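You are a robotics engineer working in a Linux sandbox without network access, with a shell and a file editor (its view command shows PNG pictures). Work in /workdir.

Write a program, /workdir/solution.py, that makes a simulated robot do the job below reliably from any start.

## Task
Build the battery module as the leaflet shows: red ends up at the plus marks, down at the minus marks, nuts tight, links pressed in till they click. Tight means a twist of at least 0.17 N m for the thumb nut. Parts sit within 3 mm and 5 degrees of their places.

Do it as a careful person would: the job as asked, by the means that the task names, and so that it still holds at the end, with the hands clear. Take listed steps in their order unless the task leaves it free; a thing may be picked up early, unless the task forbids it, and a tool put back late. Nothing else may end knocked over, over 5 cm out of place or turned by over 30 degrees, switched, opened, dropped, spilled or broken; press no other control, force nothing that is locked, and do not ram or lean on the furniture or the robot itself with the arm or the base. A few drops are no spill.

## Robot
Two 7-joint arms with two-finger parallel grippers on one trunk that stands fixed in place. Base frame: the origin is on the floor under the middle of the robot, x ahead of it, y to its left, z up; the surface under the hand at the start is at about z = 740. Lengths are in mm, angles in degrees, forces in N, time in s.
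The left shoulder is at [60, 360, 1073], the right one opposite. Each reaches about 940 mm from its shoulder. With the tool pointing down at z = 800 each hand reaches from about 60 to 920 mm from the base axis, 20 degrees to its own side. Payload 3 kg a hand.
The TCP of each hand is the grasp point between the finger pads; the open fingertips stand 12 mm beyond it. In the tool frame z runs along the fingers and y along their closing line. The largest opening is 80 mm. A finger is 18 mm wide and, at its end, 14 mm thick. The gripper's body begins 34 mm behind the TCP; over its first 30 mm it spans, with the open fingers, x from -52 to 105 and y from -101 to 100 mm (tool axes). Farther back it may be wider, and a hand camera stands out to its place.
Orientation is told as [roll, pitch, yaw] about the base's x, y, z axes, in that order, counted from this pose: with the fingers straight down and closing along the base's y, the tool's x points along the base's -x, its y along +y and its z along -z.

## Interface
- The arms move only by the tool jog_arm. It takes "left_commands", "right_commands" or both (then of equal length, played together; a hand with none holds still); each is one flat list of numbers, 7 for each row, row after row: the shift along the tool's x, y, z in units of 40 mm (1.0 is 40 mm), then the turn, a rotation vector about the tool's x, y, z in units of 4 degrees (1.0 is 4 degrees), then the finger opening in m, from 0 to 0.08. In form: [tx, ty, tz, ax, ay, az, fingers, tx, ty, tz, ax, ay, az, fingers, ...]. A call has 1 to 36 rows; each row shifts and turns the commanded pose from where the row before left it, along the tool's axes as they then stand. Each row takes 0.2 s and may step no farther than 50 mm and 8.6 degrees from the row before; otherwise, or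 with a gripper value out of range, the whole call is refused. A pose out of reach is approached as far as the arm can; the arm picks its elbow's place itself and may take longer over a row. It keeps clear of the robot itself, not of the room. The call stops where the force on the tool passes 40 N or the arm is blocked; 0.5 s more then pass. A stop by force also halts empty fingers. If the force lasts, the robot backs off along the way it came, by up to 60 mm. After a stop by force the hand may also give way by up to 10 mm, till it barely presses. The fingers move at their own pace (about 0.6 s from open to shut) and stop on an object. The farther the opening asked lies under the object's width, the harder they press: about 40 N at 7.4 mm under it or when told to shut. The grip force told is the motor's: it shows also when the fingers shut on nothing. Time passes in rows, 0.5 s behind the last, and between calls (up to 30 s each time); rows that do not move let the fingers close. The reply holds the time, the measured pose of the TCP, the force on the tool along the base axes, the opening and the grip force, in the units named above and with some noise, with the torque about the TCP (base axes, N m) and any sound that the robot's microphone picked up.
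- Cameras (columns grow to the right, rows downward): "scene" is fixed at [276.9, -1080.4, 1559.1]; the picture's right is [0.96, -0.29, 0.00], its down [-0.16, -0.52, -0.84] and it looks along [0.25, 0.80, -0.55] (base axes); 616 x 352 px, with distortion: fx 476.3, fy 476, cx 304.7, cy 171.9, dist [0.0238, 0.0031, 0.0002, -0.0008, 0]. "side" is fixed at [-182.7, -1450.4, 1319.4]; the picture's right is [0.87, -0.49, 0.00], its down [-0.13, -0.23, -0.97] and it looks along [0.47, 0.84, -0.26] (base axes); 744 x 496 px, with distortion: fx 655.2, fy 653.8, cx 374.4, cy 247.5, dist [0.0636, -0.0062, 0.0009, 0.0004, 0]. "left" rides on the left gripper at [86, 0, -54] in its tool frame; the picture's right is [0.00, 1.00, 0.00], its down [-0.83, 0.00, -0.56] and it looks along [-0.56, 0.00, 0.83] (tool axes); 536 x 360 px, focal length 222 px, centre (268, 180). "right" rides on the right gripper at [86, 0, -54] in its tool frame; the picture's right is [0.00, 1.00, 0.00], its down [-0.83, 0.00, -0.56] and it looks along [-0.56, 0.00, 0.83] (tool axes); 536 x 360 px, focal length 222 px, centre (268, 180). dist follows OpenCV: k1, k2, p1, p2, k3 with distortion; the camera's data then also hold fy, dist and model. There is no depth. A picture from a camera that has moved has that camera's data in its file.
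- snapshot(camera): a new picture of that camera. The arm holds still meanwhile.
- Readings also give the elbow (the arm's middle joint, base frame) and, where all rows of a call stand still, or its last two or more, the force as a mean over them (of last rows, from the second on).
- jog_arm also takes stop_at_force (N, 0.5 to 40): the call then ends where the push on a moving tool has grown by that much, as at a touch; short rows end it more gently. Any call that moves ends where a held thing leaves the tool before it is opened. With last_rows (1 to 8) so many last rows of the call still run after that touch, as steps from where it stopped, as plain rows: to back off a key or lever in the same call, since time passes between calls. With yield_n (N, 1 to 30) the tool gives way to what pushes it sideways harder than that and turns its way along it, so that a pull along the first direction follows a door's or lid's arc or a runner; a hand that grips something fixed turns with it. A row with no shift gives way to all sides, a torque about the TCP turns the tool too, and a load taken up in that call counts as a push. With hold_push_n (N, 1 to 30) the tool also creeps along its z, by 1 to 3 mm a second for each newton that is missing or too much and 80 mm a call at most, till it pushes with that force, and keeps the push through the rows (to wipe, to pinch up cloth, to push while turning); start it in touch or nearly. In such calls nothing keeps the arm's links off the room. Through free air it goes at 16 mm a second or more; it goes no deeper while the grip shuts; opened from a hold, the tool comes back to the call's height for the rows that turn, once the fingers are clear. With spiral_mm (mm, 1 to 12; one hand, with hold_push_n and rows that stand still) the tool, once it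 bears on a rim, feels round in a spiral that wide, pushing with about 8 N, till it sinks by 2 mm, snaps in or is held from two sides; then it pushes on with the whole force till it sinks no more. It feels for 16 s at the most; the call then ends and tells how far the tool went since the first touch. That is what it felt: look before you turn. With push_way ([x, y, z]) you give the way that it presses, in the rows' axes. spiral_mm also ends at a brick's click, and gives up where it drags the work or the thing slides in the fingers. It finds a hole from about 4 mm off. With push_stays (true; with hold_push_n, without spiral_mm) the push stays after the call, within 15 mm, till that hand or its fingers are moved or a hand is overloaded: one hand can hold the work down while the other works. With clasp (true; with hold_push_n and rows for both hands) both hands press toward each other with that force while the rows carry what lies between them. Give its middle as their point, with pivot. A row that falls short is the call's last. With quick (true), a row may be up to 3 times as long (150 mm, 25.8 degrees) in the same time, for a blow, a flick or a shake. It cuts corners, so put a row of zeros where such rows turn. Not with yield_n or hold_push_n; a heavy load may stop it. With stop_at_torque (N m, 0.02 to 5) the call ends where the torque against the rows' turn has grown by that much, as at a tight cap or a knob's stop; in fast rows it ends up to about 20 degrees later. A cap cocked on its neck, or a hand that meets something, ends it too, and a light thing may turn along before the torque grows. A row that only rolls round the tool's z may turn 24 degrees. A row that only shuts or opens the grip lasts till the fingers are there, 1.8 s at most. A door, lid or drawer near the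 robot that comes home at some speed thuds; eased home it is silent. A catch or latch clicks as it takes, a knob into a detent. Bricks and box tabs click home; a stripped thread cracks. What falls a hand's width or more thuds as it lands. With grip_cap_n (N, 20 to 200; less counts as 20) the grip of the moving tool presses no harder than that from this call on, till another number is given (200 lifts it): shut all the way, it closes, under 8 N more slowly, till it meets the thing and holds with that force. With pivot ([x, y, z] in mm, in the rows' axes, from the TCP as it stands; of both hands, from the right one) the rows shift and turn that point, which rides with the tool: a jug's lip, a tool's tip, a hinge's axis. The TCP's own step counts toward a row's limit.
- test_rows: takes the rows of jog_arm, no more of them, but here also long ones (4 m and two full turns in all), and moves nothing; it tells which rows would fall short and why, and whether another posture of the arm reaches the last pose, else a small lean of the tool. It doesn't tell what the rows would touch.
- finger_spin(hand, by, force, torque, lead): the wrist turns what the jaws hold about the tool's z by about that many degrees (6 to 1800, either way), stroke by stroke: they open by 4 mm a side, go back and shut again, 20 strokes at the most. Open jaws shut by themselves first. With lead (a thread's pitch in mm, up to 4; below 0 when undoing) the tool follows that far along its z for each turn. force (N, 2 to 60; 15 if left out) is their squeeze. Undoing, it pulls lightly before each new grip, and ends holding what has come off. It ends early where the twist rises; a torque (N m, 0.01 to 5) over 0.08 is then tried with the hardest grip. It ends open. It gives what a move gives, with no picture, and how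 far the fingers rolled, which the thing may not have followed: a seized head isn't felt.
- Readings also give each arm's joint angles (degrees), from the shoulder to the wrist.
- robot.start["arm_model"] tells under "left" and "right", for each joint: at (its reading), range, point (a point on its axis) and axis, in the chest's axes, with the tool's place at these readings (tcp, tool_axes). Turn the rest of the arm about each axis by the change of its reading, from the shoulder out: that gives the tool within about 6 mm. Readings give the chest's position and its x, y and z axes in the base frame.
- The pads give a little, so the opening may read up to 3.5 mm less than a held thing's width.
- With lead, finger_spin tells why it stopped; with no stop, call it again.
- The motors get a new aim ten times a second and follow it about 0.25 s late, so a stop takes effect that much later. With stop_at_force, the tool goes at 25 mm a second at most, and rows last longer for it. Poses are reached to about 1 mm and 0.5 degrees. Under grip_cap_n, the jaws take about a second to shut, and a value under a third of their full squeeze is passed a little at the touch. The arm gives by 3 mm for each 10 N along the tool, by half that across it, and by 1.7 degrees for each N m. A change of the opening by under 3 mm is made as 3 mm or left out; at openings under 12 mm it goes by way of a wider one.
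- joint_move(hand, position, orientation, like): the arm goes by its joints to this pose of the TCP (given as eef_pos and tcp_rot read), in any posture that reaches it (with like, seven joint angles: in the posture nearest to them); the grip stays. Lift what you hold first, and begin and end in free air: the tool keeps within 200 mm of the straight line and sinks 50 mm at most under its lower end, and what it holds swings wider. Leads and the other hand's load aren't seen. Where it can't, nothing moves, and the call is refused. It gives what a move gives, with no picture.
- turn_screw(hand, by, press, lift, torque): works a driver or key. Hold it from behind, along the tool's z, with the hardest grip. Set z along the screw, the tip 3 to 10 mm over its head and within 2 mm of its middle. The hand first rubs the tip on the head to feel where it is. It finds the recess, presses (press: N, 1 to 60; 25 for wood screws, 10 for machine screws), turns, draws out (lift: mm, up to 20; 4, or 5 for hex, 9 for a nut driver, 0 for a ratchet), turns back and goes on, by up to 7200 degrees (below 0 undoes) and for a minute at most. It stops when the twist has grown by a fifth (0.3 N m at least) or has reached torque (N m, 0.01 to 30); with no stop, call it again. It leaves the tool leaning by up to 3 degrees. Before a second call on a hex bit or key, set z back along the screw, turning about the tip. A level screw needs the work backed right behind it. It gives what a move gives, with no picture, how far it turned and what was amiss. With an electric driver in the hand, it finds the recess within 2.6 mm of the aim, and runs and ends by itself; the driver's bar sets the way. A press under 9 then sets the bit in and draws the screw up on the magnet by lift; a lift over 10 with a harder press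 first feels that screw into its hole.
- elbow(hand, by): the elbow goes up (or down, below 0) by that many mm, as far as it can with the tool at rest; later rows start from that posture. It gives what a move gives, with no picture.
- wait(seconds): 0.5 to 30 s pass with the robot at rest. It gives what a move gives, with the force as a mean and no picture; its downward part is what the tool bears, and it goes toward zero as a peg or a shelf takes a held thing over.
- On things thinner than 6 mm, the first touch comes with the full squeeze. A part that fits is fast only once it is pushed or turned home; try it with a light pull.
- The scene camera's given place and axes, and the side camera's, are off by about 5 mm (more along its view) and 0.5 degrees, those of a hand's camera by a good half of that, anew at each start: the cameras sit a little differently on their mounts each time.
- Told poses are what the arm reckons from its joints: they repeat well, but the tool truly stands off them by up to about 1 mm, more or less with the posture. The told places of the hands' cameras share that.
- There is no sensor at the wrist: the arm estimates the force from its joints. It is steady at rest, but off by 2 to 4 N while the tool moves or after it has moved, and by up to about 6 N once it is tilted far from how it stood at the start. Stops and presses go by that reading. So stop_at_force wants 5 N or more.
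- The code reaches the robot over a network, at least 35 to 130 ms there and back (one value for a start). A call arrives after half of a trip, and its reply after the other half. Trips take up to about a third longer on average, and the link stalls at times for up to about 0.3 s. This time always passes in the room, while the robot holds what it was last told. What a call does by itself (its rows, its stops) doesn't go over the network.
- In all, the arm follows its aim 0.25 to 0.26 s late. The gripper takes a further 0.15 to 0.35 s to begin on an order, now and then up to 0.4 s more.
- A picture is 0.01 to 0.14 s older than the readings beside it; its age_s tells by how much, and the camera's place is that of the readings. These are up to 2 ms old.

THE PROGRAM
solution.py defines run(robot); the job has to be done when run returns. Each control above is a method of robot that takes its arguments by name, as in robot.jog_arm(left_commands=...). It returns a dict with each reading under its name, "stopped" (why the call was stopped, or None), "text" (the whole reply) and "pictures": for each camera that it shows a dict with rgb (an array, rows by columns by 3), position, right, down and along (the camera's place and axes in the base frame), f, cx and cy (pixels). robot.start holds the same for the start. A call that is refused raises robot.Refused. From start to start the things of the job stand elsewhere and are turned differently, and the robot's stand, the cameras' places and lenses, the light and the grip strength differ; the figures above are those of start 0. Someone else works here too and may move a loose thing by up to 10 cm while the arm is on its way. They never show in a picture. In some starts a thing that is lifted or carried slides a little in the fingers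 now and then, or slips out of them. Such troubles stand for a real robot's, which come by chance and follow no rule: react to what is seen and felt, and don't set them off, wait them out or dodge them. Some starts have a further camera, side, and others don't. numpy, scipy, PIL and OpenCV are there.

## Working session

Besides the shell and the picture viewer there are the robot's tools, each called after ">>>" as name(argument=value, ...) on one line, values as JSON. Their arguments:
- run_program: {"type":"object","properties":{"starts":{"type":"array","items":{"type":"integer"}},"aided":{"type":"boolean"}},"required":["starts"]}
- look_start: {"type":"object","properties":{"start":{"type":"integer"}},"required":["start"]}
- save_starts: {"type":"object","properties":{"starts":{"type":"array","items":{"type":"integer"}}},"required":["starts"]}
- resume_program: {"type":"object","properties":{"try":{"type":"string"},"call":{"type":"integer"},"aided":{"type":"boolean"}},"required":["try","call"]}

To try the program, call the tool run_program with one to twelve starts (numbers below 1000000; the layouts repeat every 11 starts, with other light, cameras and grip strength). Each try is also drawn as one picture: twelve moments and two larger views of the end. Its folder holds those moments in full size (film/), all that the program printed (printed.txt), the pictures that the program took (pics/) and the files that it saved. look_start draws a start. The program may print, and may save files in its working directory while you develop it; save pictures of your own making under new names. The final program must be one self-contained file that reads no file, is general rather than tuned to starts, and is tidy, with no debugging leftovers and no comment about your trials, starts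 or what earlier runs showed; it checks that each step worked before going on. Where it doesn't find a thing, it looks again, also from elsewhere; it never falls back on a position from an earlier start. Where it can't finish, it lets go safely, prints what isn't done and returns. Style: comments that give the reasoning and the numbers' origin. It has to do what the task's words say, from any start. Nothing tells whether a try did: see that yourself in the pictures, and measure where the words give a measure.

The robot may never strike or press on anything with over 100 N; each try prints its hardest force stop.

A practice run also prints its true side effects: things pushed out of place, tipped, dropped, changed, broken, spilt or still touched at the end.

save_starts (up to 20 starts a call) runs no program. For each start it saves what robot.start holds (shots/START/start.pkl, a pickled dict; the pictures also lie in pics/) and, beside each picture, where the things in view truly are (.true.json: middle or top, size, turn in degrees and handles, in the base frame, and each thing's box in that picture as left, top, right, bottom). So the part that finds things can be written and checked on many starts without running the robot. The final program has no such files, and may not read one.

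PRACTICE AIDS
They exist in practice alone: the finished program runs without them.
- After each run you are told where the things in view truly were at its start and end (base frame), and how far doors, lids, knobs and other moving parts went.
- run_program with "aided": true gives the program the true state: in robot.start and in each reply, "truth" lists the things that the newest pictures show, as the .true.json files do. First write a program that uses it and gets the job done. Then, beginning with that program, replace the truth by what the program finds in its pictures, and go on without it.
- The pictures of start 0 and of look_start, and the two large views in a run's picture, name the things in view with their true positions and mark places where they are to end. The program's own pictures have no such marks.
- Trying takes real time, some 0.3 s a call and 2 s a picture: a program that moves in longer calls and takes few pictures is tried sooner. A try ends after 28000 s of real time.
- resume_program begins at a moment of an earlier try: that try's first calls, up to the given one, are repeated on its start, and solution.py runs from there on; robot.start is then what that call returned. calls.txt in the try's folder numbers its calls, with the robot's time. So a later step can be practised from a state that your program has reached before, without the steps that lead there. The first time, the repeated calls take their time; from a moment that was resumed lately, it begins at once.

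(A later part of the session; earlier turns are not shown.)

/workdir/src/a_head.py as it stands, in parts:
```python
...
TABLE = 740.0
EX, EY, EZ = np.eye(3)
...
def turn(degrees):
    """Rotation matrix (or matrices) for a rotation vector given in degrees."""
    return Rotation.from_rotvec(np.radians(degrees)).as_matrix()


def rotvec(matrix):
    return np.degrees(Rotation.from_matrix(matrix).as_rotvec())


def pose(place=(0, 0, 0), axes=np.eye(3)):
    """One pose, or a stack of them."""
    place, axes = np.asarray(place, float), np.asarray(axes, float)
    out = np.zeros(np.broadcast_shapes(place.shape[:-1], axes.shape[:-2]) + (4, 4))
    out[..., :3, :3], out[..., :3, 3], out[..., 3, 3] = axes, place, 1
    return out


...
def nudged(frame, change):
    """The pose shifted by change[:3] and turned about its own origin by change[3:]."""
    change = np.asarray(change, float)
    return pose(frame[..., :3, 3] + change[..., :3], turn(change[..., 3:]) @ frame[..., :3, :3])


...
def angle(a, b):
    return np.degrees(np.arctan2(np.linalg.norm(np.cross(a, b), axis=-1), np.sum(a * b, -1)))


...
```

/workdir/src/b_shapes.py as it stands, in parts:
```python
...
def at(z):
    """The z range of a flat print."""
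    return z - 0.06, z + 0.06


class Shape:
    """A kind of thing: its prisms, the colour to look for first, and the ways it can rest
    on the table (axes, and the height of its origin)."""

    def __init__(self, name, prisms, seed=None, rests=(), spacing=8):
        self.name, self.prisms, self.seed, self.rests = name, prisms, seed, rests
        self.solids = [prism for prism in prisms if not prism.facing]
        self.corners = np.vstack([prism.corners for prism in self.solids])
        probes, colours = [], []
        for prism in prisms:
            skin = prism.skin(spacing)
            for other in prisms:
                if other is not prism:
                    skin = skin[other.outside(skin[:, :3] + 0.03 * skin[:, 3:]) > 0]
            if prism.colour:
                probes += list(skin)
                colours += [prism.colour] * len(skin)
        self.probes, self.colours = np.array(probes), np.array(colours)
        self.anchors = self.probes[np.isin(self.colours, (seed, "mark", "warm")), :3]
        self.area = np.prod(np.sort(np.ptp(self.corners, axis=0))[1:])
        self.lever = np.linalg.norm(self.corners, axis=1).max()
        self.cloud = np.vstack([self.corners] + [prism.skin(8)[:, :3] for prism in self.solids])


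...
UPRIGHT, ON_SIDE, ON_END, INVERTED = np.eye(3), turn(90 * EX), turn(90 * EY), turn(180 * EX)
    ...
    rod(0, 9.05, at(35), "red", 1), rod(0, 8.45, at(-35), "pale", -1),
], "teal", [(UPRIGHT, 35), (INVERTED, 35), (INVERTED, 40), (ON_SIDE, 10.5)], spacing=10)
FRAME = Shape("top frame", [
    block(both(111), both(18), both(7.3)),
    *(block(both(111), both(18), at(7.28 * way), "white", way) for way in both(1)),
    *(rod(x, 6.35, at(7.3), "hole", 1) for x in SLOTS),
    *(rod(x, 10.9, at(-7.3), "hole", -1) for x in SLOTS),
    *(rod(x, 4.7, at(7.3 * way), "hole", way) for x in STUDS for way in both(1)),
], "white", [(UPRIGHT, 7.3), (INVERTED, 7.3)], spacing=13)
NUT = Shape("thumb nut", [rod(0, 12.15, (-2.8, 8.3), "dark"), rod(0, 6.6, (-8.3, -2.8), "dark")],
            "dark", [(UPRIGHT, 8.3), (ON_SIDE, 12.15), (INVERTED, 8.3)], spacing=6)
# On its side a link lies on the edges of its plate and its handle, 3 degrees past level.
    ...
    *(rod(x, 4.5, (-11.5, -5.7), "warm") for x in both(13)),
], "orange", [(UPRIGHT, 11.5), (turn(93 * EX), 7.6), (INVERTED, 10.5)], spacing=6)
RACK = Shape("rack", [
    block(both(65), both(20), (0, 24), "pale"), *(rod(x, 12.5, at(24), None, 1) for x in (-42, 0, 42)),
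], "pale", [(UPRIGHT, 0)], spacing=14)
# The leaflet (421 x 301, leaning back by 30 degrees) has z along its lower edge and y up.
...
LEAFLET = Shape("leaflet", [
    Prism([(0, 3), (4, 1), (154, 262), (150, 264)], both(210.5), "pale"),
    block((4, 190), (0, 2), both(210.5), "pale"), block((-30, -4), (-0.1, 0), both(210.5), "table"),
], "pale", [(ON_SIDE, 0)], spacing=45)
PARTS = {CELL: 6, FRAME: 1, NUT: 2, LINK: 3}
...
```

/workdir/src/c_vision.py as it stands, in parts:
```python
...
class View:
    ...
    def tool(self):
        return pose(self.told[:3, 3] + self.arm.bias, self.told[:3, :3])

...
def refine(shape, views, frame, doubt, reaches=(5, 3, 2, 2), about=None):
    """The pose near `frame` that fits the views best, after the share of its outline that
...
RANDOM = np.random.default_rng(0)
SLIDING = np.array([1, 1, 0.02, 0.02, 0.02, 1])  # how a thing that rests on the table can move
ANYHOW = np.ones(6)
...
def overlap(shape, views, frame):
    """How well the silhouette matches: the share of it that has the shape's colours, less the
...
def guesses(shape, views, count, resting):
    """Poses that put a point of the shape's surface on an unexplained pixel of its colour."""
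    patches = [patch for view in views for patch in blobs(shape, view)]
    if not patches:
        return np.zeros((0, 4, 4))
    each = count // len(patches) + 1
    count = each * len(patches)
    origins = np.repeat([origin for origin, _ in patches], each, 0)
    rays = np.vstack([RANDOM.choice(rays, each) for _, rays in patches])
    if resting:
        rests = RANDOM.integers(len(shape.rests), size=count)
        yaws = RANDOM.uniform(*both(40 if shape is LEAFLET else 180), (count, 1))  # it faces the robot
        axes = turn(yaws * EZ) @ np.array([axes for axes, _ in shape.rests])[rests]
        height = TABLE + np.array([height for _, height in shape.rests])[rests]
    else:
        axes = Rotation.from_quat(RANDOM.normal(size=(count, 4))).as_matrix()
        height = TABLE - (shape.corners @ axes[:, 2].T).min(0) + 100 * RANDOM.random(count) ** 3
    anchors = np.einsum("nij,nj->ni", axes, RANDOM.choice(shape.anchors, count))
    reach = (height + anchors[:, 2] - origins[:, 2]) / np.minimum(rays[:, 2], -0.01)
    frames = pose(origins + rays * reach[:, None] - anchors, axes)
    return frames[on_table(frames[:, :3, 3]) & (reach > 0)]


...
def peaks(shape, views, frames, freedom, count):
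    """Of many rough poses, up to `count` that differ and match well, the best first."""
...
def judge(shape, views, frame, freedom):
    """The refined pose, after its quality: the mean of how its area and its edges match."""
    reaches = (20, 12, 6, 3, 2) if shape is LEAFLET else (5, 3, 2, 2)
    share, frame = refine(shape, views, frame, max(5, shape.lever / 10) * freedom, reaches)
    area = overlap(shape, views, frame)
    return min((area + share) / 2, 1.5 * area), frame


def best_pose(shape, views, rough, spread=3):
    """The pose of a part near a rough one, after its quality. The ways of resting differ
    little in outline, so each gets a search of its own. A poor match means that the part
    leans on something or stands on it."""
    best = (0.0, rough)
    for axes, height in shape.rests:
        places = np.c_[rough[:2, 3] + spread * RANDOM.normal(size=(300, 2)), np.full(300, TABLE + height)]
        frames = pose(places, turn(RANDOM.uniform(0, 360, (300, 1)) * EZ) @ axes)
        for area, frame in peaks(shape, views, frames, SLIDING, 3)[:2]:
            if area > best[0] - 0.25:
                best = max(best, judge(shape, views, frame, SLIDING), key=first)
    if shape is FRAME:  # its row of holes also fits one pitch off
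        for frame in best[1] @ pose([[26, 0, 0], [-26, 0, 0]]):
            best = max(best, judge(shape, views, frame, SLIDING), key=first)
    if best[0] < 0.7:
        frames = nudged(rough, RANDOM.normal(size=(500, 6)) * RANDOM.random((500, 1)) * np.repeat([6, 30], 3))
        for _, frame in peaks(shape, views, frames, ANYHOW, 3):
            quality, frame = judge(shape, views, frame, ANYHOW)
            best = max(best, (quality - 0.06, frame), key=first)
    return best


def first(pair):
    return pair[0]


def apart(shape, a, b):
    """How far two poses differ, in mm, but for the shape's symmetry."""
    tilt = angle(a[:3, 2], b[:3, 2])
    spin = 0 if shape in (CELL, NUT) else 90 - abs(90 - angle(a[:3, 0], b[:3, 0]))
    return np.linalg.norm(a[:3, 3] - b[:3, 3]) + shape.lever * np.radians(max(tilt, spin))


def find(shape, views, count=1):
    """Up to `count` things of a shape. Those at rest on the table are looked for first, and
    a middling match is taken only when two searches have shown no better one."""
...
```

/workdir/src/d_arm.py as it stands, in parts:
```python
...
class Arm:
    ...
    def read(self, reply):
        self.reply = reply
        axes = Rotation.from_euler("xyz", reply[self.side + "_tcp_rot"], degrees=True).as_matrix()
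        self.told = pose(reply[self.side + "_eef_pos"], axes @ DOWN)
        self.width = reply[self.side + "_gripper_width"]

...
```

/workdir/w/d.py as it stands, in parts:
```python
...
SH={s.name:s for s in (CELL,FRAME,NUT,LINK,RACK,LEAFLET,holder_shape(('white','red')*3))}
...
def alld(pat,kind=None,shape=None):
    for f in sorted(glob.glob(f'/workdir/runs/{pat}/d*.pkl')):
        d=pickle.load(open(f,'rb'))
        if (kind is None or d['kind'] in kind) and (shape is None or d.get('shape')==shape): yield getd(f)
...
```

```bash
cd /workdir; export OMP_NUM_THREADS=1 OPENBLAS_NUM_THREADS=1
python3 - <<'E'
p='src/b_shapes.py'; s=open(p).read()
s=s.replace('''at(7.28 * way), "white", way)''','''at(7.28 * way), "pale", way)''').replace('''], "white", [(UPRIGHT, 7.3)''','''], "pale", [(UPRIGHT, 7.3)''')
open(p,'w').write(s)
p='src/c_vision.py'; s=open(p).read()
a=s.index('def best_pose'); b=s.index('def first(')
s=s[:a]+'''def best_pose(shape, views, rough, spread=3):
    """The pose of a part near a rough one, after its quality. The ways of resting differ
    little in outline, so each gets a search of its own, and the rarer ones must match better.
    A poor match means that the part leans on something or stands on it."""
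    best = (0.0, rough)
    for axes, height, rarity in shape.rests:
        places = np.c_[rough[:2, 3] + spread * RANDOM.normal(size=(300, 2)), np.full(300, TABLE + height)]
        frames = pose(places, turn(RANDOM.uniform(0, 360, (300, 1)) * EZ) @ axes)
        for area, frame in peaks(shape, views, frames, SLIDING, 3)[:2]:
            if area > best[0] - 0.25:
                quality, frame = judge(shape, views, frame, SLIDING)
                best = max(best, (quality - rarity, frame), key=first)
    if best[0] < 0.7:
        frames = nudged(rough, RANDOM.normal(size=(500, 6)) * RANDOM.random((500, 1)) * np.repeat([6, 30], 3))
        for _, frame in peaks(shape, views, frames, ANYHOW, 3):
            quality, frame = judge(shape, views, frame, ANYHOW)
            best = max(best, (quality - 0.08, frame), key=first)
    if shape is FRAME:  # its row of holes also fits one pitch off
        for frame in best[1] @ pose([[26, 0, 0], [-26, 0, 0]]):
            best = max(best, judge(shape, views, frame, SLIDING), key=first)
    return best


def renewed(shape, view, frame):
    """A part's pose from one close picture, after its quality. One picture tells height
    poorly, so what was known of the way it rests holds unless it matches clearly worse."""
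    resting = any(abs(frame[2, 3] - TABLE - height) < 1.5 and angle(frame[:3, 2], axes[:, 2]) < 5
                  for axes, height, _ in shape.rests)
    kept = judge(shape, [view], frame, SLIDING if resting else ANYHOW / 2)
    other = best_pose(shape, [view], frame)
    alike = apart(shape, kept[1], other[1]) < 10
    return kept if kept[0] > other[0] - (0.12 if alike else 0.05) else other


'''+s[b:]
s=s.replace("np.array([axes for axes, _ in shape.rests])[rests]","np.array([rest[0] for rest in shape.rests])[rests]").replace("np.array([height for _, height in shape.rests])[rests]","np.array([rest[1] for rest in shape.rests])[rests]")
s=s.replace("""angle(frame[:3, 2], axes[:, 2]) < 5
""","""abs(frame[2, 2] - axes[2, 2]) < 0.06
""")
s=s.replace("""    reaches = (20, 12, 6, 3, 2) if shape is LEAFLET else (5, 3, 2, 2)""","""    reaches = (20, 12, 6, 3, 2) if shape is LEAFLET else (6, 4, 2, 2)""")
open(p,'w').write(s)
p='src/b_shapes.py'; s=open(p).read()
s=s.replace("[(UPRIGHT, 35), (INVERTED, 35), (INVERTED, 40), (ON_SIDE, 10.5)]","[(UPRIGHT, 35, 0), (INVERTED, 40, 0), (INVERTED, 35, 0.02), (ON_SIDE, 10.5, 0.02)]")
s=s.replace("[(UPRIGHT, 7.3), (INVERTED, 7.3)]","[(UPRIGHT, 7.3, 0), (INVERTED, 7.3, 0.02)]")
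s=s.replace("[(UPRIGHT, 8.3), (ON_SIDE, 12.15), (INVERTED, 8.3)]","[(UPRIGHT, 8.3, 0), (ON_SIDE, 12.15, 0.05), (INVERTED, 8.3, 0.05)]")
s=s.replace("[(UPRIGHT, 11.5), (turn(93 * EX), 7.6), (INVERTED, 10.5)]","[(turn(93 * EX), 7.6, 0), (UPRIGHT, 11.5, 0.02), (INVERTED, 10.5, 0.05)]")
s=s.replace("[(UPRIGHT, 0)]","[(UPRIGHT, 0, 0)]").replace("[(ON_SIDE, 0)]","[(ON_SIDE, 0, 0)]")
s=s.replace("on the table (axes, and the height of its origin).","on the table (axes, the height of its origin, and a malus for how rare that is).")
open(p,'w').write(s)
E
cat > w/t.py <<'E'
exec(open('/workdir/w/d.py').read())
last=None
for d in alld(sys.argv[1],('close','load','check')):
    v=d['view']; sh=SH[d['shape']]
    if d['kind']=='close':
        b=d['before']
        if sh is NUT: continue
        q,f=renewed(sh,v,b); last=(d['after'],f); print(d['file'][-10:-4],'close',sh.name[-5:],'%.2f'%q,f[:3,3],end=' ')
    elif sh is NUT: continue
    elif d['kind']=='load':
        e=d['before']@np.linalg.inv(last[0])@pose(last[1][:3,3],last[0][:3,:3])
        R=v.tool[:3,:3]; e[:3,3]-=R[:,1]*(R[:,1]@(e[:3,3]-v.tool[:3,3]))
        s,f=refine(sh,[v],e,[2,.2,2,.3,3,.3],(10,6,3,2,2),v.tool)
        print('load %.2f'%s,R.T@(f-e)[:3,3],(R.T@rotvec(f[:3,:3]@e[:3,:3].T))[1].round(1),end=' ')
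    else:
        b=d['before'].copy(); b[2,3]+=3.2*(sh is FRAME)
        q,f=judge(sh,[v],b,ANYHOW/3); print('check %.2f a%.2f'%(q,overlap(sh,[v],f)),(f-b)[:3,3])
E
(python3 w/t.py 010_start[49] > w/l1.txt & python3 w/t.py 010_start0 > w/l2.txt; wait); cat w/l1.txt w/l2.txt
```

```text
4/d009 close cell 0.77 [760.88  27.77 774.95] load 0.82 [-0.37 -0.17  0.48] -0.8 check 0.78 a0.74 [ 0.87  0.36 -0.6 ]
4/d012 close cell 0.76 [761.04 137.35 775.04] load 0.94 [-1.13  0.06  0.94] -1.0 check 0.74 a0.76 [ 0.31 -0.16 -0.37]
4/d015 close cell 0.80 [523.63 124.08 774.93] load 0.89 [-1.63 -0.26  0.78] -0.9 check 0.75 a0.73 [-0.2   0.29 -0.16]
4/d018 close cell 0.71 [699.6  193.48 780.16] load 0.84 [-0.55 -0.    1.41] -0.5 check 0.77 a0.68 [ 0.16  0.11 -0.55]
4/d021 close cell 0.86 [589.15 193.86 779.94] load 0.80 [-0.45  0.09  0.96] -1.1 check 0.75 a0.67 [-0.18 -0.28 -0.45]
4/d024 close cell 0.81 [698.42 278.27 779.98] load 0.74 [-1.01  0.07  0.95] 0.3 check 0.76 a0.67 [ 0.47 -0.21 -0.56]
4/d027 close frame 0.95 [499.31 -52.9  747.29] 4/d034 close frame 0.94 [499.81 -53.13 747.41] load 0.93 [-0.17 -0.08  0.53] 0.1 check 0.00 a0.00 [0. 0. 0.]
9/d009 close cell 0.78 [583.63  78.08 774.83] load 0.96 [-1.19  0.    0.25] -1.6 check 0.68 a0.62 [ 0.62  0.69 -0.61]
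9/d012 close cell 0.80 [752.64  -3.65 775.  ] load 0.97 [-1.47  0.12  1.12] -0.7 check 0.81 a0.76 [ 0.25  0.52 -0.92]
9/d015 close cell 0.80 [414.61 210.9  774.98] load 0.95 [-1.56  0.08  0.6 ] -0.9 check 0.78 a0.74 [ 0.6   0.49 -0.57]
9/d018 close cell 0.76 [700.15 194.13 779.83] load 0.74 [-0.82 -0.11  0.77] 0.2 check 0.79 a0.65 [ 0.56  0.26 -0.72]
9/d021 close cell 0.88 [589.41 193.56 778.37] load 0.79 [ 3.4  -0.04  1.49] 0.0 check 0.79 a0.66 [ 0.44  0.13 -0.75]
9/d024 close cell 0.83 [699.51 278.31 779.82] load 0.73 [0.27 0.06 0.58] 0.4 check 0.79 a0.64 [ 0.07 -0.25 -0.38]
9/d027 close frame 0.95 [485.09 -18.63 747.25] 9/d034 close frame 0.92 [485.64 -18.75 747.36] load 0.95 [-1.94 -0.07  0.68] -0.1 check 0.00 a0.00 [0. 0. 0.]
0/d009 close cell 0.80 [790.2   34.47 775.02] load 0.89 [-0.8  -0.07 -0.33] -1.1 0/d017 close cell 0.80 [720.15 -34.71 789.13] load 0.90 [-0.59 -0.17  0.6 ] -1.2 check 0.81 a0.78 [-0.4   0.08 -0.19]
0/d020 close cell 0.80 [818.66 129.1  775.08] load 0.93 [-1.42  0.24  0.34] -0.8 check 0.80 a0.77 [-0.65 -0.42 -0.41]
0/d023 close cell 0.85 [820.6  247.62 774.99] load 0.95 [-1.06 -0.16  0.17] -0.8 check 0.82 a0.79 [-0.57 -0.23 -0.51]
0/d026 close cell 0.80 [750.54  92.54 779.96] load 0.86 [-1.01  0.07  0.31] -0.1 check 0.78 a0.63 [-1.4  -0.38 -0.21]
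0/d029 close cell 0.78 [640.53  93.03 780.  ] load 0.78 [-0.94 -0.06  0.2 ] 0.0 0/d031 close cell 0.77 [750.35 176.77 780.01] load 0.69 [-0.17  0.09 -0.24] 0.6 check 0.73 a0.54 [-0.21 -0.02 -0.51]
0/d034 close cell 0.83 [379.86   0.79 774.12] load 0.70 [-0.78  0.03  0.02] -0.1 check 0.68 a0.61 [-1.51  0.12 -0.09]
0/d037 close frame 0.93 [534.88 -29.13 747.63] load 0.91 [-0.24 -0.02 -0.22] 0.2 check 0.72 a0.68 [-1.35  0.63 -0.35]
```

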